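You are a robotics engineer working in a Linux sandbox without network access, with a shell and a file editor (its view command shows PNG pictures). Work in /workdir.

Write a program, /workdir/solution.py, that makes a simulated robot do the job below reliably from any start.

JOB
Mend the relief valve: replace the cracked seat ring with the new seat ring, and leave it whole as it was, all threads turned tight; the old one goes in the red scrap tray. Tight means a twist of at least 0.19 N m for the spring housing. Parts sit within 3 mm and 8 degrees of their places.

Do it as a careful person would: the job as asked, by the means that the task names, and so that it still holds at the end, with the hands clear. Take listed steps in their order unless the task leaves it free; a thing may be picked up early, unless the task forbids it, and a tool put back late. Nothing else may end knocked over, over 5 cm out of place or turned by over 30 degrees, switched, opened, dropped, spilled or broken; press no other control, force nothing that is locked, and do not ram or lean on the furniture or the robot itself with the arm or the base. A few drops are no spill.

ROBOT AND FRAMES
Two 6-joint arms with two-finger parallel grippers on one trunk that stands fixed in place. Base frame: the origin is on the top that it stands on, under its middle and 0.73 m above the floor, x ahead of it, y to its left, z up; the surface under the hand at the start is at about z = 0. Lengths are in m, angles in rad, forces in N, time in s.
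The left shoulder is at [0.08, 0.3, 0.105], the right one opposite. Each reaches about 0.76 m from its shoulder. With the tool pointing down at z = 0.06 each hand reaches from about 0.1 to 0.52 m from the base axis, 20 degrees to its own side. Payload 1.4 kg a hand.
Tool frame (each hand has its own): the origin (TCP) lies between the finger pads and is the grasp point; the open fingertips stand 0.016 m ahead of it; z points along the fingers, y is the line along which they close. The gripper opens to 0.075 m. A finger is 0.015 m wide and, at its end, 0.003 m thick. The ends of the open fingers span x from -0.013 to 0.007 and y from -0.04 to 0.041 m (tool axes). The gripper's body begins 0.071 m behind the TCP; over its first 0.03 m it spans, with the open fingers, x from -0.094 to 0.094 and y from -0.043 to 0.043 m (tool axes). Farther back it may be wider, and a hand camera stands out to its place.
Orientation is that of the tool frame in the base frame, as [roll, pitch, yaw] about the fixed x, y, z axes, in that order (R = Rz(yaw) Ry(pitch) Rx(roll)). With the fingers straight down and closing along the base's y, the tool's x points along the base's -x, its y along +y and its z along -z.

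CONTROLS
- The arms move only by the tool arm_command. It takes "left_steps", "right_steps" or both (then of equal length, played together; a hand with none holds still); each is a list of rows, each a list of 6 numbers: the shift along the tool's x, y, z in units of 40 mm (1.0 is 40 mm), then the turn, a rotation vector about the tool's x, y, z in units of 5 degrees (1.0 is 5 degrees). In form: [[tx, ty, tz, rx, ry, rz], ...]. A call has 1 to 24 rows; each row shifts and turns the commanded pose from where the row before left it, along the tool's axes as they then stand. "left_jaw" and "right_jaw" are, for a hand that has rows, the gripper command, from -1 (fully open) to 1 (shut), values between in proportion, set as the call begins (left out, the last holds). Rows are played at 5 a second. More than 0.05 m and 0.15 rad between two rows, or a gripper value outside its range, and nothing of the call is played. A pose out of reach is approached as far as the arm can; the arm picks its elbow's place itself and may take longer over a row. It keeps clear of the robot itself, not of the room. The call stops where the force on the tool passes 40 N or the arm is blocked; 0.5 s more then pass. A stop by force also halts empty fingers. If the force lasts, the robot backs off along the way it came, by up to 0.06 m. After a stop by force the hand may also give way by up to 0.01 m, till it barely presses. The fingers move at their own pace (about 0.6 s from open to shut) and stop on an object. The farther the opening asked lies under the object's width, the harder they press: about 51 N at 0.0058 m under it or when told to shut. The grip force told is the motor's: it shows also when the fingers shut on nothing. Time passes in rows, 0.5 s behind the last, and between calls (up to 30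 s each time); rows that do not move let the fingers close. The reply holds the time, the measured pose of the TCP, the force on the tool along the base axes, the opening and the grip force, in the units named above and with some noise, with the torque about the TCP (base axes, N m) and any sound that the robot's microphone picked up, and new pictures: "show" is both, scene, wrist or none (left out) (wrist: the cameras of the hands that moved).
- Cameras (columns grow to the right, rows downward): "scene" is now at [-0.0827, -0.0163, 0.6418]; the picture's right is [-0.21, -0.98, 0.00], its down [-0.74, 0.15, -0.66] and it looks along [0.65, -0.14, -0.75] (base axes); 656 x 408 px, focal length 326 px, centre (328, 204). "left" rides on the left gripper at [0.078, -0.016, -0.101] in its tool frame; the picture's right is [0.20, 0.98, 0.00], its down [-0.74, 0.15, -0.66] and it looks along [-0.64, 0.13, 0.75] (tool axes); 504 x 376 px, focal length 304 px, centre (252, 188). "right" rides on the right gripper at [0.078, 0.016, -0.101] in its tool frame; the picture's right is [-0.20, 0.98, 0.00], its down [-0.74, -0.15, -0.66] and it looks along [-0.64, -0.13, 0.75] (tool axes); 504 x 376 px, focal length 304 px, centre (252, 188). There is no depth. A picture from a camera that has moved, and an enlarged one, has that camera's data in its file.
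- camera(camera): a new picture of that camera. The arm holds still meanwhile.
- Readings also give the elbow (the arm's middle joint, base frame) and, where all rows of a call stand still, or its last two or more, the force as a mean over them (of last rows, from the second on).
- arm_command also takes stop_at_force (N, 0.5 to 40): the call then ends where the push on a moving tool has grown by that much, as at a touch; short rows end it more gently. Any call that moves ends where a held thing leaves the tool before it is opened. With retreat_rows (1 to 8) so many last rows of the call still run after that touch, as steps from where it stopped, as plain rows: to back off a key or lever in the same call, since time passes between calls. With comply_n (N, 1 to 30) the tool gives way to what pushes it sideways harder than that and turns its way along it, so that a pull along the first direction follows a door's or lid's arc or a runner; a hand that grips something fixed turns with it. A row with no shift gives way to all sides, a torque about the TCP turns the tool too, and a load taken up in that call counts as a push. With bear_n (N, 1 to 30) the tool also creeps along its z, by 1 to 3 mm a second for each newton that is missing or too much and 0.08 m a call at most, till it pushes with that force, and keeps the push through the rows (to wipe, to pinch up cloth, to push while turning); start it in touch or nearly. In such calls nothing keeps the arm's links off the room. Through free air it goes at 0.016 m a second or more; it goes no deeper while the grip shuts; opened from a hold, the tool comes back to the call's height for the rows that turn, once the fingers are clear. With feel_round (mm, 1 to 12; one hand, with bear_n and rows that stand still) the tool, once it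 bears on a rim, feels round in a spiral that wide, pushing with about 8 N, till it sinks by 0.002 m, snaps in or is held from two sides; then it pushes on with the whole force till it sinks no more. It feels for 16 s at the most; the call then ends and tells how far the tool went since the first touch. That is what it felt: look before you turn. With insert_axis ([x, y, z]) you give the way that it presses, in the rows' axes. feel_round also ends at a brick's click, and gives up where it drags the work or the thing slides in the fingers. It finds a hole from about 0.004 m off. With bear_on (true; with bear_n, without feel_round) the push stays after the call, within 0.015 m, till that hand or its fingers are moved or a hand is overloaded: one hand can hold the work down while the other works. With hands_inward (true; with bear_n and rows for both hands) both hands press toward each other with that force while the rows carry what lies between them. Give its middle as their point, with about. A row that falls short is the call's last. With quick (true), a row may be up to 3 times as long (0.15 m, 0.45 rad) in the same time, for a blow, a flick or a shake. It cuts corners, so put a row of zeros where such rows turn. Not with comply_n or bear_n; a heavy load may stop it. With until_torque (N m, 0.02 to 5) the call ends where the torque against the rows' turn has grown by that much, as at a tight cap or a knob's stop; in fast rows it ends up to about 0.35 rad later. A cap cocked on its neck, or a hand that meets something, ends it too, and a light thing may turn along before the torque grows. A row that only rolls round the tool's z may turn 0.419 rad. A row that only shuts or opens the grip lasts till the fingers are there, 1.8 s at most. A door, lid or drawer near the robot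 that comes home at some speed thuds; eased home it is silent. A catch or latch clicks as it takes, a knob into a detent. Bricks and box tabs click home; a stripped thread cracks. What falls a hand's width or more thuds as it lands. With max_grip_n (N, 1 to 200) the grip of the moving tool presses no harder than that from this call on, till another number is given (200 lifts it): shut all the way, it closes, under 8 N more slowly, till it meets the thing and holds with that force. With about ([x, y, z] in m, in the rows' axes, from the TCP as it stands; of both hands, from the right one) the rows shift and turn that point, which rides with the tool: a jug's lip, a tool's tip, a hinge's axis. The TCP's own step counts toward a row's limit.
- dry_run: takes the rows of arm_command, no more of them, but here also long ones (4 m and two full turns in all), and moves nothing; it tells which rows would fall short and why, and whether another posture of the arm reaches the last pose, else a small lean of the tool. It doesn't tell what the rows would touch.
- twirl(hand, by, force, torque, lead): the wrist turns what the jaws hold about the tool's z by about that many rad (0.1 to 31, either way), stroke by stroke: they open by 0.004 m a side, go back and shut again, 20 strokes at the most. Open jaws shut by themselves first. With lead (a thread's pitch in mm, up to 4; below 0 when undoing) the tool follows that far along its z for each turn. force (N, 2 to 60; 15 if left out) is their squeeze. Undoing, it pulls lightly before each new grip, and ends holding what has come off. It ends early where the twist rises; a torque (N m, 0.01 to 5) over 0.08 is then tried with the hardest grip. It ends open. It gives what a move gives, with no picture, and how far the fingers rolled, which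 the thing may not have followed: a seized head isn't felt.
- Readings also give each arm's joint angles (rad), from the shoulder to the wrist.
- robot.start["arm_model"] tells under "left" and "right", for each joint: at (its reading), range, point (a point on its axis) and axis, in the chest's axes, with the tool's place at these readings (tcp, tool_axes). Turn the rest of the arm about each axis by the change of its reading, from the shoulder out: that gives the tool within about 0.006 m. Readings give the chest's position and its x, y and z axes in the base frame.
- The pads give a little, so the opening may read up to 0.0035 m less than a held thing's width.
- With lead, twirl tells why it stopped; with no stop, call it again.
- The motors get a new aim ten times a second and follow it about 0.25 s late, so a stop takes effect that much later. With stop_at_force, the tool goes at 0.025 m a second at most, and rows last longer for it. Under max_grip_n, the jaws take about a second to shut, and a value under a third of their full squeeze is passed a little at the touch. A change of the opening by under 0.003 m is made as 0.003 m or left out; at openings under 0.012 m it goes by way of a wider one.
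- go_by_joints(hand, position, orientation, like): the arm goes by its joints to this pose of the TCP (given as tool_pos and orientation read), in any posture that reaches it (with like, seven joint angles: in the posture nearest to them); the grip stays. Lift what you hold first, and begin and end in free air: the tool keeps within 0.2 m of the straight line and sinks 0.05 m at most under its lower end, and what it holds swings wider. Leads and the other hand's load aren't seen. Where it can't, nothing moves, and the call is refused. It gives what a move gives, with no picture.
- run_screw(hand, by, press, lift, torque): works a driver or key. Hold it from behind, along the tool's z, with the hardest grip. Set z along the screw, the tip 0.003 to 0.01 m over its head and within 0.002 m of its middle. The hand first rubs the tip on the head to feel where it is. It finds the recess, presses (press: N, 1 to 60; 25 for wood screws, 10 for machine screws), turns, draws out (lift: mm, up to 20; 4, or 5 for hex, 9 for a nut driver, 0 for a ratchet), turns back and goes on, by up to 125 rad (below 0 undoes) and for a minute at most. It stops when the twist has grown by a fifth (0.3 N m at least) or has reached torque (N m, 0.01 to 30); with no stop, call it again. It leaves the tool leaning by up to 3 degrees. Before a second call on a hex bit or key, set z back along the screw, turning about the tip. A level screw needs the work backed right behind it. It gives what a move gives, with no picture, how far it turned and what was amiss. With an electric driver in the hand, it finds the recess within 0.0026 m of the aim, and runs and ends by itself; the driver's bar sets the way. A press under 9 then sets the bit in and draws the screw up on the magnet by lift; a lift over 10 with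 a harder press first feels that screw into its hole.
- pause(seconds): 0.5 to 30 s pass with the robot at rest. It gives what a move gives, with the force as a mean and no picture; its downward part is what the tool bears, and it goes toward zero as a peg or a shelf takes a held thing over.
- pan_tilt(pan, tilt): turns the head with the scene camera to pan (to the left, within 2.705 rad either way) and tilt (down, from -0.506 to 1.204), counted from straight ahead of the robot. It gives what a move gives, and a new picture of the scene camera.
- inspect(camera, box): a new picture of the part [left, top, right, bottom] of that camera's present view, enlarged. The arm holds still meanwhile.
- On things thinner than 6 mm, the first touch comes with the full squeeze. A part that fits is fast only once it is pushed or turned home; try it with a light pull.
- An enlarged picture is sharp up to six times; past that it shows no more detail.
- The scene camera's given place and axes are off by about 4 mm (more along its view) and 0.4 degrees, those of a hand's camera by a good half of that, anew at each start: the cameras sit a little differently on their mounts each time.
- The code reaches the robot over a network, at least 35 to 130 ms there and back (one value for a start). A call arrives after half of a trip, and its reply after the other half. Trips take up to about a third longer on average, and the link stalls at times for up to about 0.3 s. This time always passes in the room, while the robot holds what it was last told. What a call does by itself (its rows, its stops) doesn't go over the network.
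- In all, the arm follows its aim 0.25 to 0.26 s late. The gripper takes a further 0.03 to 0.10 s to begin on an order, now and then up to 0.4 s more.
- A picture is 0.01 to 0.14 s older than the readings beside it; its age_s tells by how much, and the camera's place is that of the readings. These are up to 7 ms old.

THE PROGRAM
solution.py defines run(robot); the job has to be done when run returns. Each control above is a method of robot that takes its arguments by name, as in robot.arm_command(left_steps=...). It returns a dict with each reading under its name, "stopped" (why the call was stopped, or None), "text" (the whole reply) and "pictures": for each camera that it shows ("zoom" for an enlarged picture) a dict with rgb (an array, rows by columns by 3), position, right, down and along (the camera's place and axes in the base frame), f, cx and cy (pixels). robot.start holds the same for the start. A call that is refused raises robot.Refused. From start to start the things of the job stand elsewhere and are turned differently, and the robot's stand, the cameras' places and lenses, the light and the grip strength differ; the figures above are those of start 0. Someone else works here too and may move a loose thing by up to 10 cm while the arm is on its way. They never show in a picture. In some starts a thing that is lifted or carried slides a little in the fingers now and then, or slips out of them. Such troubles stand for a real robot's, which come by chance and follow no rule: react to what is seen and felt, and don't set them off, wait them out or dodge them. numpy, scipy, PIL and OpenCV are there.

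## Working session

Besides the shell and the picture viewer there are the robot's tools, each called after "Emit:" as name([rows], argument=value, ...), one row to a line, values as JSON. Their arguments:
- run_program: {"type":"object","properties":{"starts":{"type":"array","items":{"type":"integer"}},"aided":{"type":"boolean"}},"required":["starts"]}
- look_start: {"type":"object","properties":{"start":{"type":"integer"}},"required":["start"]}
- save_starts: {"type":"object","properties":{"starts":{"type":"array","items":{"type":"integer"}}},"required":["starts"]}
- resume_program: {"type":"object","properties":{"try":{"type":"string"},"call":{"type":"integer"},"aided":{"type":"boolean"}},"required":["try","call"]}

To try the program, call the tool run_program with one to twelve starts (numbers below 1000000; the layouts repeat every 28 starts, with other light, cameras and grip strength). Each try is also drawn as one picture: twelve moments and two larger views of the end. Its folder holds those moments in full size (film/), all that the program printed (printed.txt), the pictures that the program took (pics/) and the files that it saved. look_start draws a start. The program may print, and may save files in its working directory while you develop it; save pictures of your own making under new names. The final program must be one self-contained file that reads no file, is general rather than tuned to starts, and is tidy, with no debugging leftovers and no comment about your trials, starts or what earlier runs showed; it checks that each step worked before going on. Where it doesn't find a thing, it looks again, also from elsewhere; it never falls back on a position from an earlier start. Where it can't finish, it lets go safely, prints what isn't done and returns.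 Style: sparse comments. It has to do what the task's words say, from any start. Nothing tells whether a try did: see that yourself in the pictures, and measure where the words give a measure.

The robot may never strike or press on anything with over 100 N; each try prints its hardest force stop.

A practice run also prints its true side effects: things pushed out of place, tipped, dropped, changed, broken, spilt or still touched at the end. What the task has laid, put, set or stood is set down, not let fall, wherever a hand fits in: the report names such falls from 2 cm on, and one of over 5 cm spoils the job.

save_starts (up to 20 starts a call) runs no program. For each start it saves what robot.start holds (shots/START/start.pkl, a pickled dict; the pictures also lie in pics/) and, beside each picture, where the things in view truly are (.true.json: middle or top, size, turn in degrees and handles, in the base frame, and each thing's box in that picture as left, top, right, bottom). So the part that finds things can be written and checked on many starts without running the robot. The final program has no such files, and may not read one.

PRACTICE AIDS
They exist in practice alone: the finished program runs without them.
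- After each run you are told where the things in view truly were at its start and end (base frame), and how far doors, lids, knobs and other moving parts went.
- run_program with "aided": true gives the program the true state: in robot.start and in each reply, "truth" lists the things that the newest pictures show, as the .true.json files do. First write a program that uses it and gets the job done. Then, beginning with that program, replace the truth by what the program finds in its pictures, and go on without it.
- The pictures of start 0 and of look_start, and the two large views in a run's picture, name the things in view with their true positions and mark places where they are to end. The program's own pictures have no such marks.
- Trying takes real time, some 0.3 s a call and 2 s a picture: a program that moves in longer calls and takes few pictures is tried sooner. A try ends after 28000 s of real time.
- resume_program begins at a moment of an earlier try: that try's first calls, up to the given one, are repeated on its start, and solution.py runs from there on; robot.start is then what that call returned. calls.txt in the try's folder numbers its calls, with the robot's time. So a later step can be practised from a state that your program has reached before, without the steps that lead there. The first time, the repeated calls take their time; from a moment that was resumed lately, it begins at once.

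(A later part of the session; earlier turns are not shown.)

```bash
cd /workdir && cat job.py | head -420
```

```text
from vision import *

# z: its foot on the valve; colour: shows `patch` above its foot; at: the tool's point that goes `hold` above its foot
Part = namedtuple("Part", "name shape z height colour patch at hold lean opening width play force weight")
CASE = Part("spring housing", HOUSING, THREAD_START, 0.093, "brass", 0.06,
            (-0.002, 0, 0), 0.08, 0.45, 0.075, 0.044, 0.0025, 35, 3.0)
POPPET = Part("poppet and spring", STACK, SEAT_TOP, 0.063, "black", 0.052,
              (-0.002, 0, 0.0056), 0.0042, 0.6, 0.05, 0.027, 0.0012, 18, 1.0)
OLD = Part("cracked seat ring", OLD_RING, SEAT, 0.012, "brown", 0.009,
           (0, 0, 0.012), 0.0078, 0.3, 0.042, 0.0241, 0.0018, 18, 0.0)
NEW = OLD._replace(name="new seat ring", shape=NEW_RING, colour="pale")
PITCH = 0.0015 / (2 * np.pi)
SNUG, TIGHT = 0.2, 0.55
# Down over the poppet's tip, its disc and the thread: the foot's height, the drop to it and how true the aim has to be
HOUSING_STAGES = (0.124, 0.016, 0.0018), (0.076, 0.017, 0.0012), (THREAD_START + 0.001, 0.013, 0.0009)


class Slipped(Trouble):
    pass


def grasp(part, foot, heading, lean):
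    return tool(foot + part.hold * UP, heading, lean, part.at)


def backed(T, by):
    return T @ frame([0, 0, -by])


def fallen(part):
    if part is CASE:
        return part._replace(shape=TOPPLED, hold=0.074, force=50)
    return part._replace(shape=part.shape.either_way(part.height), hold=part.height / 2)


def tipped(part, middle, yaw, rise=0.0, gap=0.0):
    """Pose of a part with its middle over a place, and its axis rising from the table by an angle."""
    R = rot(yaw * UP) @ rot([0, np.pi / 2 - rise, 0])
    return frame([*(middle[:2] - part.height / 2 * R[:2, 2]), gap + part.width / 2 * np.cos(rise)], R)


def coloured(view, part, pose):
    """Whether the part's colour shows where it should; for the poppet, that of the button on top of its spring."""
    patch = around(pose, 0.01, part.patch - 0.002, part.patch + 0.002)
    pixels = np.clip(view.project(patch), 0, view.size - 1).astype(int)
    return getattr(Bench(view), part.colour)[pixels[:, 1], pixels[:, 0]].mean() > 0.3


def best_fit(view, shape, poses, spread):
    return max((fit(view, shape, pose, spread)[:2] for pose in poses), key=lambda found: found[1])


def hand_spheres(hand, T, opening):
    finger = np.array([[0, 1.5, 11, 4], [-3, 4, 0, 8], [-9, 8, -22, 16], [-12, 13, -50, 26]]) / 1000
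    finger[:, 1] += opening / 2
    body = np.array([[0, 0, -105, 43], [-60, 0, -105, 36], [0, 0, -170, 45]]) / 1000
    spheres = np.vstack([finger * [1, -1, 1, 1], finger, body, [*hand.camera[:3, 3], 0.025]])
    return apply(T, spheres[:, :3]), spheres[:, 3]


class Repair:
    def __init__(self, robot):
        self.robot = robot
        self.hands = [Hand(robot, "left"), Hand(robot, "right")]
        self.fitted, self.parked, self.ring, self.handled = [OLD, POPPET, CASE], None, None, set()
        self.foot, self.thread, self.label, self.recess = SHOULDER, 5.05 * 2 * np.pi, 0.0, 0.0

    # Seeing

    def corrected(self, view):
        view.pose = view.pose @ frame([0, 0, self.recess])
        return view

    def scene(self, points=None):
        return self.corrected(take(self.robot, "scene", self.lens, points))

    def turn_head(self, pan, tilt):
        self.lens = self.corrected(View(self.robot.pan_tilt(pan=pan, tilt=tilt)["pictures"]["scene"]))

    def at_valve(self, z):
        return self.valve[:3, 3] + z * UP

    @property
    def valve_top(self):
        return max([SEAT + 0.005] + [part.z + part.height for part in self.fitted])

    def gazes(self):
        """Directions for the head, and the same again with the hands lifted aside."""
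        directions = (0.1, 0.95), (0.5, 0.9), (-0.4, 0.9), (0.1, 0.6)
        yield from directions
        for hand in self.hands:
            aside = hand.reachable(turned(raised(hand.pose, 0.05), 0.25 * np.sign(hand.base[1]), hand.base))
            self.go(hand, raised(hand.pose, 0.03), aside)
        yield from directions

    def find_valve(self):
        """Finds the valve; its size in the picture tells how far the head's camera is off along its view."""
        for self.gaze in self.gazes():
            self.turn_head(*self.gaze)
            for spot in Bench(self.lens).housings(SHOULDER):
                spot = raised(spot, -SHOULDER)
                view = self.scene(around(spot, 0.095, 0, 0.13))
                guesses = [spot @ frame([0, 0, 0], rot(yaw * UP)) for yaw in np.arange(4) * np.pi / 4]
                pose, support = best_fit(view, CLOSED, guesses, loose(0.008, 0, 0.25))
                if support > 0.7:
                    self.recess = -pose[2, 3] / view.pose[2, 2]
                    self.valve = nudged(pose, self.recess * view.pose[:3, 2])
                    self.plate = (np.abs((Bench.PLACES - self.valve[:2, 3]) @ pose[:2, :2]) < PLATE_HALF[:2]).all(-1)
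                    self.main, self.helper = sorted(self.hands, key=lambda hand: norm(hand.base - pose[:2, 3]))
                    return
        raise Trouble("the valve is not in sight")

    def cameras(self):
        """The head's camera, then the main hand's from several places, then the head's turned aside."""
        yield self.scene
        hand = self.main
        for swing in (0, -0.6, 0.6, -1.2):
            bearing = hand.bearing(self.at_valve(0)) - swing * np.sign(hand.base[1])
            goal = tool([*hand.base + 0.23 * toward(bearing), 0.17], bearing, 0.15)
            if self.room(hand, goal) > 0.01:
                self.travel(hand, goal, jaw=0.075)
                yield hand.look
        self.stand_by(hand)
        for pan in (-0.6, 0.6):
            self.turn_head(self.gaze[0] + pan, 1.1)
            yield self.scene

    def spots(self, bench, part):
        """Where a view suggests that the part stands, and where it may lie on its side."""
        if part is CASE:
            return bench.housings(0), bench.labels()
        if part is POPPET:
            return bench.springs(), ()
        colour, valve = getattr(bench, part.colour), shape_blocker(BOSS.topped(OLD_RING, SEAT), self.valve)
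        on_plate, on_table = ([spot for spot in spots if not valve(apply(spot, [0.009 * UP]), bench.view.eye)]
                              for spots in (bench.rings(colour, ~colour, PLATE, self.plate),
                                            bench.rings(colour, bench.mat)))
        return (on_plate + on_table, on_table) if part.name in self.handled else (on_table, ())

    def find(self, part, cameras):
        """Where the part stands or lies, or None."""
        for camera in cameras:
            standing, lying = self.spots(Bench(camera()), part)
            for spot in standing:
                view = camera(around(spot, 0.035, 0, part.height))
                pose, support, _ = fit(view, part.shape, spot, loose([0.004, 0.004, 0.001]))
                if support > 0.62 and coloured(view, part, pose):
                    return frame([*pose[:2, 3], spot[2, 3]])
            for spot in lying:
                guesses = [tipped(part, spot[:3, 3], yaw) for yaw in np.arange(12) * np.pi / 6]
                view = camera(around(spot, 0.025 + part.height / 2, 0, part.width))
                spread = loose(part.width * np.array([0.18, 0.18, 0.11]), 0.1, 0.2)
                pose, support = best_fit(view, fallen(part).shape, guesses, spread)
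                if support > 0.68 and coloured(view, part, pose):
                    return pose

    def survey(self, part=None, pose=None):
        """Maps how far each place is from things on the table, leaving out one that is to be picked up."""
        self.turn_head(*self.gaze)
        bench = Bench(self.lens)
        free = bench.flat(bench.mat, 0) > 0.5
        if part:
            cells, behind = np.pad(Bench.PLACES.reshape(-1, 2), ((0, 0), (0, 1))), shape_blocker(part.shape, pose)
            covered = behind(cells, bench.view.eye) | behind(cells, pose[:3, 3] + UP)
            free |= distance_transform_edt(~covered.reshape(free.shape)) * Bench.CELL < 0.008
        on_plate = part is not None and pose[2, 3] == PLATE
        free[self.plate] = (bench.flat(bench.brass, PLATE)[self.plate] < 0.5) & on_plate
        free = cv2.morphologyEx(free.astype(np.uint8), cv2.MORPH_CLOSE, np.ones((3, 3)))
        sheets = cv2.morphologyEx((bench.flat(bench.pale, 0) > 0.5).astype(np.uint8), cv2.MORPH_OPEN, np.ones((14, 14)))
        ahead = Bench.PLACES[..., 0] > self.valve[0, 3] + 0.05
        layers = [(free | (bench.flat(bench.mat, z) > 0.5), z + 0.014) for z in (0.012, 0.026)]
        self.gaps = [(distance_transform_edt(layer) * Bench.CELL, top)
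                     for layer, top in ((free, 0.012), *layers, (~ahead | (sheets == 0), 0.2))]

    def stacked(self):
        return [shape_blocker(part.shape, frame(self.at_valve(part.z))) for part in self.fitted]

    def blockers(self):
        """What may hide the valve's body from a camera."""
        return self.stacked() + [shape_blocker(hand.part.shape, hand.carried) for hand in self.hands if hand.part]

    def screens(self, part):
        """What may hide a part on the table from a camera."""
        parked = [] if self.parked is None or part.name == CASE.name else [shape_blocker(HOUSING, self.parked)]
        return [shape_blocker(BOSS, self.valve), *self.stacked(), *parked]

    def sight_boss(self, hand):
        hand.sight(hand.look(around(self.valve, 0.05, 0.01, 0.085)), BOSS, self.valve, self.blockers())

    def see_held(self, hand, shift=0.002, tilt=0.04):
        """Finds how the part lies between the fingers, also if it has slid or swung."""
        pose, part, axes = hand.carried, hand.part, np.kron(np.eye(2), hand.pose[:3, :3])
        view = hand.look(around(pose, 0.03, -0.02, part.height + 0.005))
        blockers = hand.fingers() + (self.screens(part) if pose[2, 3] < 0.04 else [])
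        seen, support, _ = fit(view, part.shape, pose, axes * [shift, 0.0005, shift, 0.008, tilt, 0.008], blockers)
        if support < 0.7:
            spread = axes * [0.005, 0.001, 0.007, 0.01, 0.15, 0.01]
            slid, better, _ = fit(view, part.shape, raised(pose, -0.008), spread, blockers)
            if better > support + 0.12:
                seen, support = slid, better
        if support > 0.5:
            hand.held = inv(hand.pose) @ seen
        print("held", hand.held[:3, 3] * 1000, "axis", hand.held[:3, 2], "op %.1f" % (hand.opening * 1000))  #D
        return support

    def see_seated(self, hand, part):
        """How far the part is off its place on the valve; None if it is not there, or not whole."""
        place = frame(self.at_valve(part.z))
        view = hand.look(around(self.valve, 0.05, 0.01, part.z + part.height))
        hand.sight(view, BOSS, self.valve, [*self.blockers(), shape_blocker(part.shape, place)])
        seen, support, _ = fit(view, part.shape, place, loose(0.002, 0.05), hand.fingers())
        print("seated", twist(place, seen) * 1000, coloured(view, part, seen))  #D
        if support > 0.45 and coloured(view, part, seen):
            return twist(place, seen)

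    # Planning and moving

    def room(self, hand, T, opening=0.075, skip=()):
        """Least distance between the hand at a pose and anything else."""
        centres, radii = hand_spheres(hand, T, opening)
        cells = np.clip((centres[:, :2] - Bench.CORNER) / Bench.CELL, 0, np.array(self.plate.shape) - 1).astype(int)
        columns = [(gap[cells[:, 0], cells[:, 1]], top) for gap, top in self.gaps]
        posts = [(other.base, 0.075, 0.3) for other in self.hands] + [(np.zeros(2), 0.05, 0.6)]
        if "valve" not in skip:
            posts.append((self.valve[:2, 3], 0.024, self.valve_top))
        if self.parked is not None and CASE.name not in skip:
            posts.append((self.parked[:2, 3], 0.024, CASE.height))
        columns += [(np.maximum(norm(centres[:, :2] - at, axis=1) - radius, 0), top) for at, radius, top in posts]
        other = self.hands[hand is self.hands[0]]
        beside, sizes = hand_spheres(other, other.pose, other.opening)
        return min(*((np.hypot(gap, np.maximum(centres[:, 2] - top, 0)) - radii).min() for gap, top in columns),
                   (norm(centres[:, None] - beside, axis=-1) - sizes - radii[:, None]).min() - 0.02,
                   (centres[8:, 2] - radii[8:]).min())

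    def merit(self, hand, poses, **room):
        """How far a run of poses keeps from joint limits and obstacles: 1 will do, 3 is ample."""
        merit, q = 3, None
        for T in poses:
            q, margin = hand.solve(T, q)
            merit = min(merit, margin / 0.05, self.room(hand, T, **room) / 0.008)
            if merit < -1.6:
                break
        return merit

    def choose(self, hand, point, lean, poses, leans=(0,), turn=0.0, drawback=lambda T: 0.0, **room):
        """The best heading and lean for a set of poses at a point, and their merit."""
        best = (-np.inf,)
        for change, swing in product(leans, np.linspace(-1.6, 1.6, 17)):
            heading = hand.bearing(point) + swing
            run = poses(heading, lean + change)
            cost = 0.25 * abs(swing - turn) + abs(change) + drawback(run[0])
            if 3 - cost >= best[0]:
                merit = self.merit(hand, run, **room)
                best = max(best, (merit - cost, merit, heading, lean + change))
        print("choose", point, "swing %.2f lean %.2f merit %.1f" % (best[2] - hand.bearing(point), best[3], best[1]))  #D
        return best[2], best[3], best[1]

    def free_places(self, hand, near):
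        """Places to set a part down, out of the way of the valve, the arms and the new ring, with their scores."""
        places = Bench.PLACES[::5, ::5].reshape(-1, 2)
        gap = np.minimum(self.gaps[0][0][::5, ::5].ravel(), 0.07)
        centre = self.valve[:2, 3]
        keep_off = [(centre + 0.13 * (other.base - centre) / norm(other.base - centre), 0.085) for other in self.hands]
        for at, distance in keep_off + [(centre, 0.14)] + ([] if self.ring is None else [(self.ring[:2, 3], 0.12)]):
            gap = np.minimum(gap, norm(places - at, axis=1) - distance + 0.07)
        reach = norm(places - hand.base, axis=1)
        score = gap - 0.1 * norm(places - near[:2], axis=1) - np.abs(reach - np.clip(reach, 0.27, 0.42))
        for _ in range(6):
            i = score.argmax()
            yield np.r_[places[i], 0], score[i]
            score = np.where(norm(places - places[i], axis=1) < 0.04, -np.inf, score)

    def check(self, hand):
        """Looks into a stop or a change of the grip; tells whether the last move ran to its end."""
        stopped = hand.reply["stopped"]
        if stopped and not (hand.part and "left the tool" in stopped):
            raise Trouble(f"the {hand.name} arm was stopped: {stopped}")
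        if hand.part and (stopped or not hand.holds()):
            hand.jaws(0, hand.part.force)
            self.confirm(hand)
        return not stopped

    def confirm(self, hand):
        """Sees that the part is still held. The poppet has to be held by its disc, or it falls from the spring."""
        part, before = hand.part, hand.held
        if hand.opening > part.width - 0.006:
            support = self.see_held(hand)
            if part is not POPPET or support > 0.65 and hand.holds() and norm(twist(before, hand.held)[:3]) < 0.005:
                return
        hand.held = before
        raise Slipped(f"the {part.name} slipped out of the fingers")

    def go(self, hand, *goals, **options):
        for goal in goals:
            for _ in range(3):
                hand.move(goal, **options)
                if self.check(hand):
                    break

    def clear_height(self, hand):
        return max(self.valve_top, 0.11) + 0.03 + (max(hand.part.hold - 0.005, 0) if hand.part else 0)

    def travel(self, hand, goal, **options):
        height = self.clear_height(hand)
        high = [hand.reachable(raised(T, height - T[2, 3])) for T in (hand.pose, goal) if T[2, 3] < height - 0.01]
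        self.go(hand, *high, goal, **options)
        if hand.adrift:
            hand.set_aim()

    def stand_by(self, hand, lean=0.45):
        outward = np.sign(hand.base[1])
        bearing = outward * max(outward * hand.bearing(self.at_valve(0)) + 0.95, 0)
        self.travel(hand, tool([*hand.base + 0.3 * toward(bearing), self.clear_height(hand)], bearing, lean))

    def prepare(self):
        self.find_valve()
        for hand in self.hands:
            if not hand.find_fingers():
                self.stand_by(hand, 0.2)
                hand.find_fingers()
            self.stand_by(hand)
        self.survey()
        self.ring = self.find(NEW, [self.scene])
        self.calibrate(self.helper, (0.0, 0.4))
        self.stand_by(self.helper)
        self.calibrate(self.main, (-0.7, 0.7, 0.0))
        self.plan_strokes()

    def calibrate(self, hand, turns):
        def poses(heading, lean):
            return [tool(self.at_valve(0.02), heading, lean, (-0.05, 0, 0.19))]
        seen = 0
        for turn in (*turns, -0.4, 1.0):
            heading, lean, _ = self.choose(hand, self.at_valve(0), 0.35, poses, (0, -0.2, 0.2, 0.35), turn)
            self.travel(hand, poses(heading, lean)[0])
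            view = hand.look(around(self.valve, 0.085, 0, 0.11))
            if hand.sight(view, CLOSED, self.valve):
                seen, self.label = seen + 1, self.label + label(view, raised(self.valve, SHOULDER))
            if seen == len(turns):
                return
        if not seen:
            raise Trouble(f"the {hand.name} camera does not find the valve")

    # Taking and letting go

    def grip(self, hand, part, pose):
        hand.rest()
        hand.jaws(0, part.force)
        hand.part, hand.held = part, inv(hand.pose) @ pose
        hand.held[1, 3] = 0
        self.handled.add(part.name)

    def lift(self, hand):
        """Lifts the gripped part a little; if it does not come along as it was taken, it is let go where it lay."""
        self.see_held(hand, 0.001, 0.03)
        aside, _, ahead = apply(hand.held, hand.part.hold * UP) - hand.part.at
        if hand.holds() and max(abs(aside), ahead) < 0.005:
            start, taken, lay = hand.pose, hand.held, hand.carried
            hand.load = hand.part.weight
            if not hand.move(hand.reachable(raised(start, 0.014)), step=0.003) or not hand.holds():
                hand.jaws(0, hand.part.force)
            self.see_held(hand)
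            risen, slid = hand.carried[2, 3] - lay[2, 3], twist(taken, hand.held)
            print("lift", "risen %.1f" % (risen * 1000), "slid", slid * 1000, "op %.1f" % (hand.opening * 1000))  #D
            steady = norm(slid[:3]) < 0.003 + 0.1 * hand.part.hold and norm(slid[3:]) < 0.15
            if hand.holds() and risen > 0.004 and steady:
                return True
            if hand.opening > 0.015:
                hand.move(raised(hand.pose, -risen if hand.holds() else start[2, 3] - hand.pose[2, 3]), step=0.003)
        self.release(hand)
        return False

    def release(self, hand, back=0.045):
        opening, hand.part, hand.load = hand.part.opening, None, 0.0
        hand.rest()
        hand.jaws(opening)
        if back:
            self.go(hand, backed(hand.pose, back), step=0.012)

    def touch_down(self, hand, goal, farther=0.0):
        """Lowers the hand from just over the goal till what it holds is borne."""
        for depth in np.arange(0.007, 0.014 + farther, 0.006):
            self.go(hand, raised(goal, -depth), step=0.004)
            if hand.pose[2, 3] > goal[2, 3] - depth + 0.0035:
                break

    def close_in(self, hand, part, pose, goal):
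        """Takes a part off the table, steering by the hand's camera; tells whether it came up."""
        self.travel(hand, backed(goal, 0.07), jaw=part.opening)
        for stage, doubt in enumerate((0.004, 0.002, 0.0015)):
            view = hand.look(around(pose, 0.025 + 3 * doubt, 0, part.height))
            spread = loose(doubt, 8 * doubt, 15 * doubt) if pose[2, 2] < 0.5 else loose([doubt, doubt, 0.0015])
            seen, support, knowledge = fit(view, part.shape, pose, spread, hand.fingers() + self.screens(part))
            if stage and knowledge is None:
                seen = pose
            elif support < (0.38 if stage else 0.5):
                self.go(hand, backed(hand.pose, 0.02 * stage))
                return False
            pose, goal = seen, seen @ inv(pose) @ goal
            if stage < 2:
                self.go(hand, backed(goal, 0.028 * (1 - stage)), step=0.01)
        hand.inch(part.at, apply(goal, part.at), 0.0006 + 0.01 * part.hold)
        self.grip(hand, part, pose)
        return self.lift(hand)

    def pick_up(self, hand, part, turn):
        pose = self.find(part, self.cameras())
        if pose is None:
            raise Trouble(f"the {part.name} cannot be found")
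        self.stand_by(hand)
        self.survey(part, pose)
        if pose[2, 2] < 0.5:
            self.stand_up(part, pose)
            return False
        if part is CASE:
            self.parked = pose

        def poses(heading, lean):
            T = grasp(part, pose[:3, 3], heading, lean)
            return [T, backed(T, 0.028), backed(T, 0.07), raised(T, 0.05 + part.hold)]
```

```bash
cd /workdir && sed -n 420,900p job.py
```

```text
            return [T, backed(T, 0.028), backed(T, 0.07), raised(T, 0.05 + part.hold)]

        def unseen(T):
            outline = around(pose, part.width / 2, 0, part.height)
            return np.any([screen(outline, (T @ hand.camera)[:3, 3]) for screen in self.screens(part)], 0).mean()
        lean, leans = (self.lean, (0,)) if part is CASE else (part.lean, (0, 0.15, -0.15, 0.3, 0.42))
        heading, lean, _ = self.choose(hand, pose[:3, 3], lean, poses, leans, turn, unseen,
                                       opening=part.opening, skip=[part.name])
        return self.close_in(hand, part, pose, poses(heading, lean)[0])

    def tipping_ways(self, part, pose, rise, least):
        """Hands, grips and ways that take a fallen part to a free place and raise its axis by an angle."""
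        middle, yaw = apply(pose, part.height / 2 * UP), np.arctan2(pose[1, 2], pose[0, 2])
        flat, options = tipped(part, middle, yaw), []
        hands = [hand for hand in self.hands if not hand.part]
        for slant, hand, side in product((0.68, 0.5) if rise else (0.5, 0.25, 0, -0.35, 0.68), hands, (1, -1)):
            goal = pose @ inv(flat) @ tool(apply(flat, part.hold * UP), yaw + np.pi * (side > 0), side * slant, part.at)
            if self.merit(hand, [goal, backed(goal, 0.035), backed(goal, 0.07)], opening=part.opening) > least:
                places = self.free_places(hand, middle if rise else self.at_valve(0))
                for (spot, score), turn in product(places, np.arange(-8, 9) / 3):
                    askew = abs(np.arccos(np.cos(yaw + turn - hand.bearing(spot))) - 2.3)
                    awkward = 0 if rise else askew + 4 * abs(norm(spot[:2] - hand.base) - 0.33)
                    options.append((0.1 * abs(turn) - 40 * score + awkward, hand, goal, spot, turn))
        for _, hand, goal, spot, turn in sorted(options, key=lambda option: option[0]):
            way = [tipped(part, middle + share * (spot - middle), yaw + share * turn, share * rise, 0.04)
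                   for share in np.linspace(0, 1, 9)]
            way.append(tipped(part, spot, yaw + turn, rise))
            ends = np.vstack([apply(place, [[0, 0, 0], [0, 0, part.height]]) for place in way[2:]])
            if (norm(ends[:, :2] - self.valve[:2, 3], axis=1).min() > 0.05
                    and self.merit(hand, way[::-1] @ inv(pose) @ goal, opening=part.opening) > least):
                yield hand, goal, way

    def plan_righting(self, part, pose):
        """A way to stand a fallen part up, or else to lay it so that there is one. A ring tips the last bit itself."""
        full = np.pi / 2 if part.height > part.width else 1.0
        for least, rise in product((1.2, 0.3, -0.6, -1.6), (full, 0)):
            for hand, goal, way in islice(self.tipping_ways(part, pose, rise, least), 0, 24, 4):
                if rise or any(self.tipping_ways(part, way[-1], full, 1.2)):
                    print("righting", least, hand.name, "lean", goal[:3, 2], "to", way[-1][:3, 2:].T)  #D
                    return hand, goal, way
        raise Trouble(f"the {part.name} lies where no hand can take it")

    def stand_up(self, part, pose):
        self.parked = None if part is CASE else self.parked
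        hand, goal, way = self.plan_righting(fallen(part), pose)
        with suppress(Slipped):
            if self.close_in(hand, fallen(part), pose, goal):
                for T in way[:-1] @ inv(hand.held):
                    self.go(hand, T, step=0.012)
                    self.see_held(hand)
                for gap in (0.02, 0.008):
                    self.go(hand, self.laid(hand, raised(way[-1], gap)), step=0.008)
                    self.see_held(hand)
                self.touch_down(hand, self.laid(hand, way[-1]))
        if hand.part:
            self.release(hand)
        self.stand_by(hand)

    def take_from_valve(self, hand, part):
        foot = self.at_valve(part.z)

        def poses(heading, lean):
            T = grasp(part, foot, heading, lean)
            return [T, raised(T, 0.035), backed(T, 0.05)]
        self.survey()
        heading, lean, _ = self.choose(hand, foot, part.lean, poses, (0, 0.15, -0.15), opening=0.05, skip=["valve"])
        goal, _, before = poses(heading, lean)
        self.travel(hand, before, jaw=0.05)
        if part is POPPET and self.see_seated(hand, part) is None:
            self.fitted.remove(part)
            return False
        for stop in (raised(goal, 0.004), goal):
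            self.sight_boss(hand)
            self.go(hand, stop)
        hand.inch(part.at, foot + part.hold * UP, 0.0006)
        for _ in range(3):
            self.grip(hand, part, frame(foot))
            if hand.opening < part.width + part.play:
                break
            self.release(hand, back=0)
            hand.sink(part.at, -0.0018)
        else:
            return False
        if hand.opening < 0.018:
            self.fitted.remove(part)
        self.sight_boss(hand)
        hand.held = inv(hand.pose) @ frame(foot)
        return self.lift(hand)

    def fetch(self, hand, part):
        for turn in (0, 0, -0.8, 0.8, 0, -1.4, 1.4, 0):
            if part not in self.fitted:
                self.stand_by(hand)
                if self.pick_up(hand, part, turn):
                    self.parked = None if part is CASE else self.parked
                    return
            elif self.unscrew(hand) if part is CASE else self.take_from_valve(hand, part):
                self.fitted.remove(part)
                return
        raise Trouble(f"the {part.name} cannot be got hold of")

    def may_be_on_valve(self, part):
        if part is not CASE:
            return part is POPPET or self.find(part, [self.scene]) is None
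        guesses = [frame(self.at_valve(z)) for z in (THREAD_START, 0.068, 0.082)]
        view = self.scene(around(self.valve, 0.05, 0.03, 0.19))
        seen, support = best_fit(view, HOUSING, guesses, loose([0.002, 0.002, 0.004], 0.04))
        self.foot = seen[2, 3] if seen[2, 3] > THREAD_START + 0.003 else THREAD_START
        return support > 0.6

    def put_back(self, hand):
        """Lowers what is left of the poppet's stack in the fingers, onto the rest if that is on the valve."""
        hand.part, miss = POPPET._replace(width=hand.opening), self.at_valve(self.valve_top) - hand.carried[:3, 3]
        with suppress(Slipped):
            if norm(miss[:2]) < 0.02:
                self.touch_down(hand, nudged(hand.pose, miss * [1, 1, 0]), max(-miss[2], 0))
            else:
                self.set_down(hand)

    def transfer(self, hand, part, put, arrived=lambda: False):
        """Puts a part where it belongs; if it is lost on the way, it is sought and taken again."""
        for _ in range(6):
            if hand.part is not part:
                self.fetch(hand, part)
            try:
                return put(hand)
            except Slipped as slip:
                print(slip)
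            if hand.part is POPPET and hand.opening > 0.015:
                self.put_back(hand)
            if hand.part:
                self.release(hand, back=0)
            for arm in (hand, self.helper) if part is CASE else (hand,):
                self.stand_by(arm)
            if self.may_be_on_valve(part):
                self.fitted.append(part)
            if arrived():
                return
        raise Trouble(f"the {part.name} keeps slipping")

    def centre(self, hand, point, gap, within, observe):
        """Brings the held part to where the shoulder alone would lower it by the gap onto a point."""
        for _ in range(4):
            observe(hand)
            at = hand.held[:3, 3]
            slope = hand.point_slopes(at)[:, 1]
            target = point + gap * slope / slope[2]
            print("miss", (hand.carried[:3, 3] - target) * 1000)  #D
            if norm((hand.carried[:3, 3] - target)[:2]) < within:
                break
            hand.inch(at, target, 0.6 * within)
            self.check(hand)

    def let_down(self, hand, foot, gap, within, observe):
        """Lowers the held part's foot to a point of the valve's axis; where it catches, aims to the other side."""
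        aim = foot
        for extra in (0, 0.003, 0.003, 0.003, 0.003, 0.003, 0.003):
            q = hand.solve(self.upright(hand, aim), hand.q)[0]
            q[1] += (gap + extra) / hand.point_slopes(hand.held[:3, 3])[2, 1]
            self.go(hand, hand.forward(q)[0], step=0.006)
            if hand.adrift:
                hand.set_aim()
            self.centre(hand, aim, gap, within, observe)
            misses = []
            for lower in (hand.sink, hand.stir):
                lower(hand.held[:3, 3], hand.carried[2, 3] - foot[2] + 0.005)
                self.check(hand)
                observe(hand)
                misses.append(hand.carried[:3, 3] - foot)
                print("down", 0.003 * (len(misses) - 1), misses[-1] * 1000)  #D
                if misses[-1][2] < 0.002:
                    return
            aside = misses[0] * [1, 1, 0]
            aim = aim - aside * min(0.4 + 0.0006 / norm(aside), 0.002 / norm(aside))
        raise Trouble(f"the {hand.part.name} does not go into its place")

    # The spring housing

    def on_housing(self, foot, heading):
        return grasp(CASE, self.at_valve(foot), heading, self.lean)

    def plan_strokes(self):
        """Finds the lean and the range of headings over which the main hand can turn the housing."""
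        hand = self.main

        def poses(heading, lean):
            return [grasp(CASE, self.at_valve(z), heading, lean) for z in (SHOULDER, 0.15)]
        self.middle, self.lean, _ = self.choose(hand, self.at_valve(0), CASE.lean, poses, (0, 0.1, 0.2), skip=["valve"])
        self.sweep = []
        for way in (-1, 1):
            heading, q = self.middle, None
            for _ in range(32):
                T = self.on_housing(THREAD_START, heading + way * 0.05)
                q, margin = hand.solve(T, q)
                if margin < 0.09 or self.room(hand, T, skip=["valve"]) < 0.01:
                    break
                heading += way * 0.05
            self.sweep.append(heading)

    def swing(self, hand, heading, rise=0.0, turn=0.13, **options):
        """Swings the hand round the valve's axis; tells whether the twist stopped it."""
        shares = np.linspace(0, 1, int(abs(heading - self.heading) / turn) + 2)[1:]
        goals = [self.on_housing(self.foot + rise * s, self.heading + (heading - self.heading) * s) for s in shares]
        hand.move(*goals, turn=1.0, **options)
        stopped, axis = hand.reply["stopped"] or "", hand.pose[:3, 1]
        if stopped and "torque" not in stopped and "left the tool" not in stopped:
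            raise Trouble(f"the {hand.name} arm was stopped: {stopped}")
        self.heading = self.middle + (np.arctan2(-axis[0], axis[1]) - self.middle + np.pi) % (2 * np.pi) - np.pi
        return "torque" in stopped

    def take_hold(self, hand, heading):
        hand.jaws(CASE.opening)
        self.swing(hand, heading)
        hand.settle(self.on_housing(self.foot, heading), 0.002)

    def foot_after(self, turn):
        return np.clip(self.foot + PITCH * turn, SHOULDER, THREAD_START)

    def stroke(self, hand, start, end, force, **options):
        """One turn of the housing along its thread; tells whether the twist stopped it."""
        self.take_hold(hand, start)
        hand.jaws(0, force)
        if abs(hand.opening - CASE.width) > 0.004:
            raise Trouble("the fingers miss the spring housing")
        resisted = self.swing(hand, end, self.foot_after(end - start) - self.foot, **options)
        self.foot = self.foot_after(self.heading - start)
        print("stroke %.2f -> %.2f (%.2f)" % (start, self.heading, end), "Mz", hand.reply[hand.name + "_moment"][2], "op %.1f" % (hand.opening * 1000))  #D
        return resisted

    def reach_housing(self, hand):
        self.heading = self.middle
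        goal = self.on_housing(self.foot, self.middle)
        self.travel(hand, backed(goal, 0.05), jaw=CASE.opening)
        hand.sight(hand.look(around(self.valve, 0.08, 0, 0.14)), BODY.topped(HOUSING, self.foot), self.valve)
        self.go(hand, goal)

    def unscrew(self, hand):
        low, high = self.sweep
        self.reach_housing(hand)
        while self.thread > 0.1:
            self.stroke(hand, low, min(high, low + self.thread), CASE.force)
            self.thread -= min(high - low, self.thread)
        self.take_hold(hand, self.middle)
        self.grip(hand, CASE, frame(self.at_valve(self.foot)))
        if self.lift(hand):
            return True
        self.thread = high - low if self.foot <= THREAD_START else 0.0
        return False

    def laid(self, hand, place):
        """The tool pose that brings the held part's foot and axis to those of a place, with the least roll."""
        axes = hand.carried[:3, :3]
        return frame(place[:3, 3], rot(np.cross(axes[:, 2], place[:3, 2])) @ axes) @ inv(hand.held)

    def upright(self, hand, foot):
        return self.laid(hand, frame(foot))

    def set_down(self, hand):
        """Stands the held part on a free place of the table, and tells where."""
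        part = hand.part

        def poses(heading, lean):
            return [grasp(part, spot + z * UP, heading, lean) for z in (0, 0.13)]
        options = []
        for spot, score in self.free_places(hand, self.at_valve(0)):
            heading, _, merit = self.choose(hand, spot, hand.lean, poses)
            options.append((score + 0.015 * merit, spot, heading))
        _, spot, heading = max(options, key=lambda option: option[0])
        self.travel(hand, grasp(part, spot + 0.03 * UP, heading, hand.lean))
        self.see_held(hand)
        self.go(hand, self.upright(hand, spot + 0.008 * UP), step=0.008)
        self.touch_down(hand, self.upright(hand, spot))
        place = frame(hand.carried[:3, 3] * [1, 1, 0])
        self.release(hand)
        return place

    def park_housing(self, hand):
        for foot in (0.085, 0.115, 0.15):
            self.go(hand, self.upright(hand, self.at_valve(foot)), step=0.008)
        self.see_held(hand)
        if hand.carried[2, 3] < 0.146:
            self.go(hand, hand.reachable(self.upright(hand, self.at_valve(0.152))), step=0.008)
        place = self.set_down(hand)
        view = hand.look(around(place, 0.04, 0, 0.1))
        self.parked, support, _ = fit(view, HOUSING, place, loose(0.003), hand.fingers())
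        if support < 0.55:
            raise Slipped("the spring housing does not stand where it was set down")
        self.stand_by(hand)

    def watch_housing(self, hand):
        """Finds the held housing with the helper's camera, measured from the valve."""
        watcher, pose = self.helper, hand.carried
        watcher.sight(watcher.look(around(self.valve, 0.065, 0, 0.06)), BOSS, self.valve, self.blockers())
        view = watcher.look(around(pose, 0.026, -0.003, 0.064))
        for spread in (loose([0.002, 0.002, 0.004], 0.015), loose(0.006, 0.06)):
            seen, support, _ = fit(view, HOUSING, pose, spread, hand.fingers() + watcher.fingers())
            print("housing at", (seen[:3, 3] - self.at_valve(0)) * 1000, seen[:2, 2] * 1000)  #D
            if support > 0.65:
                hand.held = inv(hand.pose) @ seen
                return

    def hold_over_valve(self, hand, heading):
        above = self.on_housing(0.16, heading)
        self.go(hand, hand.reachable(raised(above, max(0.16 - apply(above, hand.held[:3, 3])[2], 0))))
        self.see_held(hand)

    def label_error(self, hand):
        """How far the held housing has to turn to face as it did at first."""
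        seen = label(hand.look(around(hand.carried, 0.03, 0.02, 0.06)), hand.carried)
        return np.radians(max(range(-90, 90), key=lambda degrees: (np.roll(seen, degrees, 1) * self.label).sum()))

    def put_housing_on(self, hand):
        watcher = self.helper

        def poses(heading, lean):
            return [tool(self.at_valve(0.08), heading, lean, (-0.1, 0, 0.11))]
        self.go(hand, hand.reachable(raised(hand.pose, self.clear_height(hand) - hand.pose[2, 3])))
        self.see_held(hand)
        self.hold_over_valve(hand, self.middle)
        print("label %.0f" % np.degrees(self.label_error(hand)))  #D
        self.hold_over_valve(hand, self.middle + np.clip(self.label_error(hand), -0.7, 0.7))
        print("label now %.0f" % np.degrees(self.label_error(hand)))  #D
        heading, lean, _ = self.choose(watcher, self.at_valve(0), 0.4, poses, (0, 0.15, -0.15))
        self.travel(watcher, poses(heading, lean)[0], jaw=0.075)
        self.watch_housing(hand)
        for foot, gap, within in HOUSING_STAGES:
            self.let_down(hand, self.at_valve(foot), gap, within, self.watch_housing)
        self.release(hand, back=0)
        self.fitted.append(CASE)
        self.foot = THREAD_START
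        self.stand_by(watcher)

    def tighten(self, hand):
        """Turns the housing slowly and hard; tells whether it stands up to the full twist twice running."""
        start = self.middle + 0.3
        return all(self.stroke(hand, start, start - 0.6, 45, turn=0.02, until_torque=TIGHT) for _ in range(2))

    def screw_on(self):
        hand, (low, high) = self.main, self.sweep
        self.reach_housing(hand)
        for _ in range(int(6 * 2 * np.pi / (high - low)) + 2):
            if self.stroke(hand, high, low, 15, until_torque=SNUG) and self.tighten(hand):
                break
        else:
            raise Trouble("the spring housing does not come tight")
        hand.jaws(CASE.opening)
        self.go(hand, backed(hand.pose, 0.06))
        self.stand_by(hand)
        view = self.scene(around(self.valve, 0.095, 0, 0.15))
        body = fit(view, BODY, self.valve, loose(0.001))[0]
        seen, support, _ = fit(view, HOUSING, raised(body, SHOULDER + 0.002), loose([0, 0, 0.003]))
        print("final foot %.1f" % ((seen[2, 3] - body[2, 3]) * 1000))  #D
        if support > 0.6 and seen[2, 3] - body[2, 3] > SHOULDER + 0.003:
            raise Trouble("the spring housing has stuck before it was home")

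    # The inner parts

    def hold_poppet(self, hand):
        self.go(hand, raised(hand.pose, 0.03), step=0.008)
        self.confirm(hand)
        self.stand_by(hand, hand.lean)

    def ring_in_tray(self):
        bench = Bench(self.scene())
        tray = bench.tray()
        for spot in bench.rings(~bench.red, bench.red, 0.004):
            if tray is not None and (np.abs(apply(inv(tray), spot[:3, 3]))[:2] < [0.06, 0.045]).all():
                return True
        return False

    def find_tray(self):
        for pan in (0, -0.6, 0.6):
            self.turn_head(self.gaze[0] + pan, self.gaze[1])
            tray = Bench(self.lens).tray()
            if tray is not None:
                self.turn_head(*self.gaze)
                return tray[:3, 3]
        raise Trouble("the red scrap tray is not in sight")

    def scrap(self, hand):
        def poses(heading, lean):
            return [grasp(OLD, self.tray + z * UP, heading, lean) for z in (0.047, 0.072)]
        for _ in range(3):
            heading, lean, _ = self.choose(hand, self.tray, OLD.lean, poses, (0, 0.15, 0.3), opening=OLD.opening)
            self.travel(hand, poses(heading, lean)[1])
            seen = Bench(hand.look()).tray()
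            if seen is not None and norm(seen[:3, 3] - self.tray) < 0.02:
                break
            self.stand_by(hand)
            self.tray = self.find_tray()
        else:
            self.travel(hand, poses(heading, lean)[1])
        goal = grasp(OLD, self.tray + 0.004 * UP, heading, lean)
        self.go(hand, raised(goal, 0.012))
        self.touch_down(hand, goal)
        self.release(hand, back=0)
        self.stand_by(hand)
        if not self.ring_in_tray() and self.find(OLD, [self.scene]) is not None:
            self.tray = self.find_tray()
            raise Slipped("the cracked seat ring lies beside the tray")
        print("in tray", self.ring_in_tray())  #D

    def watch_seat(self, hand):
        self.sight_boss(hand)
        self.see_held(hand, 0.001, 0.02)

    def seat(self, hand):
        """Sets the held part on the valve's axis, and sees that it stays there."""
        part, foot = hand.part, self.at_valve(hand.part.z)

        def poses(heading, lean):
            return [grasp(part, foot + z * UP, heading, lean) for z in (0.03, 0.005)]
        heading, lean, _ = self.choose(hand, foot, hand.lean, poses, opening=0.05, skip=["valve"])
        self.travel(hand, poses(heading, lean)[0])
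        self.see_held(hand)
        self.sight_boss(hand)
        self.let_down(hand, foot, 0.0085, 0.0008, self.watch_seat)
        self.release(hand)
        miss = self.see_seated(hand, part)
        if miss is None or norm(miss[:3]) > 0.003 or norm(miss[3:]) > 0.14:
            raise Slipped(f"the {part.name} does not sit right")
        self.fitted.append(part)
        self.stand_by(hand)

    # The job

    def remove_housing(self):
        self.transfer(self.main, CASE, self.park_housing)

    def remove_poppet(self):
        self.transfer(self.helper, POPPET, self.hold_poppet)

    def scrap_old_ring(self):
        self.tray = self.find_tray()
        self.transfer(self.main, OLD, self.scrap, self.ring_in_tray)

    def fit_new_ring(self):
        self.transfer(self.main, NEW, self.seat)

    def fit_poppet(self):
        self.transfer(self.helper, POPPET, self.seat)

    def fit_housing(self):
        self.transfer(self.main, CASE, self.put_housing_on, lambda: CASE in self.fitted and self.foot == THREAD_START)

    def give_up(self):
        """Sets down what the hands hold, and takes them clear."""
        for hand in (self.main, self.helper):
            with suppress(Trouble, self.robot.Refused):
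                if hand.part:
                    self.set_down(hand)
            with suppress(Trouble, self.robot.Refused):
                hand.part, hand.load = None, 0.0
                hand.rest()
                hand.jaws(0.075)
                self.stand_by(hand)


STEPS = ((Repair.prepare, "find the valve"),
         (Repair.remove_housing, "take the spring housing off"),
         (Repair.remove_poppet, "lift the poppet and spring out"),
         (Repair.scrap_old_ring, "put the cracked seat ring in the scrap tray"),
         (Repair.fit_new_ring, "fit the new seat ring"),
         (Repair.fit_poppet, "put the poppet and spring back"),
         (Repair.fit_housing, "put the spring housing back"),
         (Repair.screw_on, "turn the spring housing tight"))


def run(robot):
    repair = Repair(robot)
    for done, (step, _) in enumerate(STEPS):
        try:
            step(repair)
        except (Trouble, robot.Refused) as trouble:
            if done:
                repair.give_up()
            print(f"Stopped: {trouble}. Not done: {'; '.join(text for _, text in STEPS[done:])}.")
            return
    print("The relief valve is mended.")
```

```bash
cd /workdir && cat motion.py
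```

```text
from collections import namedtuple
from contextlib import suppress
from itertools import islice, product

import cv2
import numpy as np
from numpy.linalg import inv, norm
from scipy.ndimage import distance_transform_edt, gaussian_filter
from scipy.spatial import ConvexHull
from scipy.spatial.transform import Rotation

UP = np.array([0.0, 0.0, 1.0])


class Trouble(Exception):
    pass


def rot(v):
    return cv2.Rodrigues(np.asarray(v, float))[0]


def toward(bearing):
    return np.array([np.cos(bearing), np.sin(bearing)])


def frame(p, R=np.eye(3)):
    T = np.eye(4)
    T[:3, :3], T[:3, 3] = R, p
    return T


def apply(T, points):
    return np.asarray(points) @ T[:3, :3].T + T[:3, 3]


def twist(A, B):
    return np.r_[B[:3, 3] - A[:3, 3], Rotation.from_matrix(B[:3, :3] @ A[:3, :3].T).as_rotvec()]


def nudged(T, step):
    step = np.r_[step, np.zeros(6 - len(step))]
    return frame(T[:3, 3] + step[:3], rot(step[3:]) @ T[:3, :3])


def raised(T, by):
    return nudged(T, by * UP)


def turned(T, angle, about):
    about = np.r_[about[:2], 0]
    return frame(about, rot(angle * UP)) @ frame(-about) @ T


def tool(point, heading, lean, at=(0, 0, 0)):
    """Tool pose that leans toward the heading and has its own point `at` on the given point."""
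    return frame(point, rot([0, 0, heading]) @ rot([0, -lean, 0]) @ np.diag([-1.0, 1.0, -1.0])) @ frame(-np.array(at))


class Arm:
    """Kinematics with a model of the readings' errors, and moves that allow for sag and friction."""
    JOINTS = [0, 1, 3, 4, 5, 6]
    STIFFNESS = np.array([80.0, 80.0, 80.0, 10.0, 10.0, 10.0])
    ROW_UNITS, RESOLUTION = np.repeat([0.04, np.radians(5)], 3), np.repeat([1e-4, np.radians(0.01)], 3)
    DRAG, REACH_DRAG = np.array([4.3, 2.0, 9.5, 9.0, 7.3, 5.7]) * 1e-3, np.eye(6)[1] * 0.027

    def __init__(self, robot, name):
        self.robot, self.name = robot, name
        model, chest = robot.start["arm_model"][name], np.array(robot.start["chest position"])
        self.zero, self.limits, self.points, self.axes = (
            np.array(model[k])[self.JOINTS] for k in ("at", "range", "point", "axis"))
        self.points = self.points + chest
        self.axes /= norm(self.axes, axis=1)[:, None]
        self.home = frame(model["tcp"] + chest, Rotation.from_matrix(np.transpose(model["tool_axes"])).as_matrix())
        self.base = self.points[0, :2]
        self.offsets, self.shift, self.load = np.zeros(6), np.zeros(3), 0.0
        self.read(robot.start)
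        self.aim, self.adrift = self.chain(self.q)[0], False

    def read(self, reply):
        self.reply = reply
        R = Rotation.from_euler("xyz", reply[self.name + "_orientation"]).as_matrix()
        self.q = np.array(reply[self.name + "_joint angles"])[self.JOINTS]
        self.agree(frame(reply[self.name + "_tool_pos"], R))
        self.opening = reply[self.name + "_opening"]

    def agree(self, told):
        """Sharpens the joint angles with a reading of the tool's pose."""
        T, J = self.chain(self.q)
        weighted = J.T * np.repeat([100.0, 6.0], 3)
        self.q = self.q + np.linalg.solve(weighted @ J + np.eye(6), weighted @ twist(T, told))

    def chain(self, q):
        R, t, axes, points = np.eye(3), np.zeros(3), [], []
        for axis, point, angle in zip(self.axes, self.points, q - self.zero):
            axes.append(R @ axis)
            points.append(R @ point + t)
            R = R @ rot(axis * angle)
            t = points[-1] - R @ point
        T = frame(t, R) @ self.home
        return T, np.vstack([np.cross(axes, T[:3, 3] - points).T, np.transpose(axes)])

    def forward(self, q):
        T, J = self.chain(q + self.offsets)
        return frame(self.shift) @ T, J

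    @property
    def pose(self):
        return self.forward(self.q)[0]

    def solve(self, T, q=None):
        """Joint angles for a pose, and their distance from the nearest joint limit."""
        if q is None:
            q = self.zero + np.eye(6)[0] * self.axes[0, 2] * self.bearing(T[:3, 3])
        for _ in range(25):
            now, J = self.forward(q)
            miss = twist(now, T)
            if np.abs(miss).max() < 1e-5:
                return q, min((q - self.limits[:, 0]).min(), (self.limits[:, 1] - q).min())
            step = np.linalg.solve(J.T @ J + 1e-6 * np.eye(6), J.T @ miss)
            q = q + step * min(1.0, 0.5 / np.abs(step).max())
        return q, -1.0

    def bearing(self, p):
        return np.arctan2(p[1] - self.base[1], p[0] - self.base[0])

    def reachable(self, T):
        """The pose, leant outward as far as the arm needs to get there."""
        bearing = self.bearing(T[:3, 3])
        for lean in np.arange(8) * 0.08:
            leant = nudged(T, [0, 0, 0, lean * np.sin(bearing), -lean * np.cos(bearing), 0])
            if self.solve(leant)[1] > 0.04:
                break
        return leant

    def play(self, rows, jaw=None, **options):
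        if jaw is not None:
            options[self.name + "_jaw"] = float(np.clip(1 - jaw / 0.0375, -1, 1))
        for first in range(0, len(rows), 24):
            self.read(self.robot.arm_command(**{self.name + "_steps": rows[first:first + 24]}, **options))
            if self.reply["stopped"]:
                self.aim, self.adrift = self.chain(self.q)[0], True
                return False
        return True

    def set_aim(self):
        """Gives the motors a known aim again; a stop leaves it where the arm happened to be."""
        aim, self.adrift = self.chain(self.q + self.lead(self.q, 0))[0], False
        angles = Rotation.from_matrix(aim[:3, :3]).as_euler("xyz")
        with suppress(self.robot.Refused):
            self.read(self.robot.go_by_joints(hand=self.name, position=aim[:3, 3].tolist(), orientation=angles.tolist(),
                                              like=list(self.reply[self.name + "_joint angles"])))
            self.aim = aim

    def send(self, aims, **options):
        """Sets the motors' aim to one posture after another, in whole steps of the robot's resolution."""
        rows = []
        for T in (self.chain(aim)[0] for aim in aims):
            step = twist(self.aim, T)
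            for left in range(int(max(norm(step[:3]) / 0.048, norm(step[3:]) / 0.148)) + 1, 0, -1):
                step = (twist(self.aim, T).reshape(2, 3) @ self.aim[:3, :3]).ravel() / left
                step = np.rint(step / self.RESOLUTION) * self.RESOLUTION
                self.aim = self.aim @ frame(step[:3], rot(step[3:]))
                rows.append((step / self.ROW_UNITS).round(6).tolist())
        return self.play(rows, **options)

    def lead(self, q, way):
        """How far the motors' aim has to lie past a posture to move each joint its way, or (0) to rest."""
        lever = self.chain(q)[1][2]
        return self.load * lever / self.STIFFNESS + way * (self.DRAG + np.abs(lever[1]) * self.REACH_DRAG)

    def follow(self, path, **options):
        q, way, aims = self.q, np.zeros(6), []
        for posture in path:
            moving = np.abs(posture - q) > 7e-4
            way, q = np.where(moving, np.sign(posture - q), way), np.where(moving, posture, q)
            aims.append(q + self.lead(q, way))
        return self.send(aims, **options)

    def rest(self):
        self.follow([self.q])

    def route(self, goals, step, turn):
        """Postures through the goals; the way curves round the arm's base."""
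        path, T = [self.q], self.pose
        for goal in goals:
            swing = self.bearing(goal[:3, 3]) - self.bearing(T[:3, 3])
            way, whole = twist(T, turned(goal, -swing, self.base)), twist(T, goal)
            n = int(max(norm(whole[:3]) / step, norm(whole[3:]) / turn)) + 1
            for s in np.arange(1, n + 1) / n:
                q, margin = self.solve(turned(nudged(T, way * s), swing * s, self.base), path[-1])
                if margin < -0.15:
                    raise Trouble(f"the {self.name} arm cannot reach where it has to go")
                path.append(np.clip(q, self.limits[:, 0] + 0.015, self.limits[:, 1] - 0.015))
            T = goal
        return path[1:]

    def move(self, *goals, step=0.025, turn=0.1, **options):
        return self.follow(self.route(goals, step, turn), **options)

    def settle(self, goal, within=0.001):
        for _ in range(4):
            miss = twist(self.pose, goal)
            if norm(miss[:3]) < within and norm(miss[3:]) < 10 * within:
                break
            self.move(goal)

    def point_slopes(self, at):
        T, J = self.forward(self.q)
        return J[:3] + np.cross(J[3:].T, T[:3, :3] @ at).T

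    def inch(self, at, target, within=0.0004):
        """Brings a point of the tool to a target with shoulder and wrist alone; friction holds the other joints."""
        joints, push, rest = [1, 3, 4], np.zeros(6), self.q
        for _ in range(14):
            slopes, turn = self.point_slopes(at)[:, joints], np.zeros(6)
            miss = target - apply(self.pose, at)
            need = np.linalg.solve(slopes, miss)
            turn[joints] = need * (np.abs(need) * norm(slopes, axis=0) > within * np.array([3, 1, 1]))
            if norm(miss[:2]) < within and abs(miss[2]) < 3 * within or not turn.any():
                break
            before, way = self.q, np.sign(turn)
            rest = np.where(np.isin(range(6), joints), before, rest)
            if not self.send([rest + 0.8 * turn + self.lead(before, way) + push]):
                break
            push[joints] += 0.4 * (0.8 * turn - (self.q - before))[joints]

    def sink(self, at, depth):
        """Lowers a point of the tool with the shoulder alone."""
        step = -np.eye(6)[1] * depth / self.point_slopes(at)[2, 1]
        rows = int(abs(depth) / 0.004) + 1
        self.follow([self.q + step * (i + 1) / rows for i in range(rows)])

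    def stir(self, at, depth):
        """Leads a point of the tool round a spiral with the wrist, while the shoulder presses it down."""
        slopes, shares = self.point_slopes(at), np.linspace(0, 1, 24)
        spiral = 0.003 * np.minimum(0.3 + shares, 1) * toward(6 * np.pi * shares)
        path = np.tile(self.q - np.eye(6)[1] * min(depth, 0.009) / slopes[2, 1], (len(shares), 1))
        path[:, 3:5] += np.linalg.solve(slopes[:2, 3:5], spiral).T
        self.follow(path)

    def jaws(self, opening, force=200):
        self.play([[0.0] * 6] * (6 if opening == 0 else 2), jaw=opening, max_grip_n=force)
```

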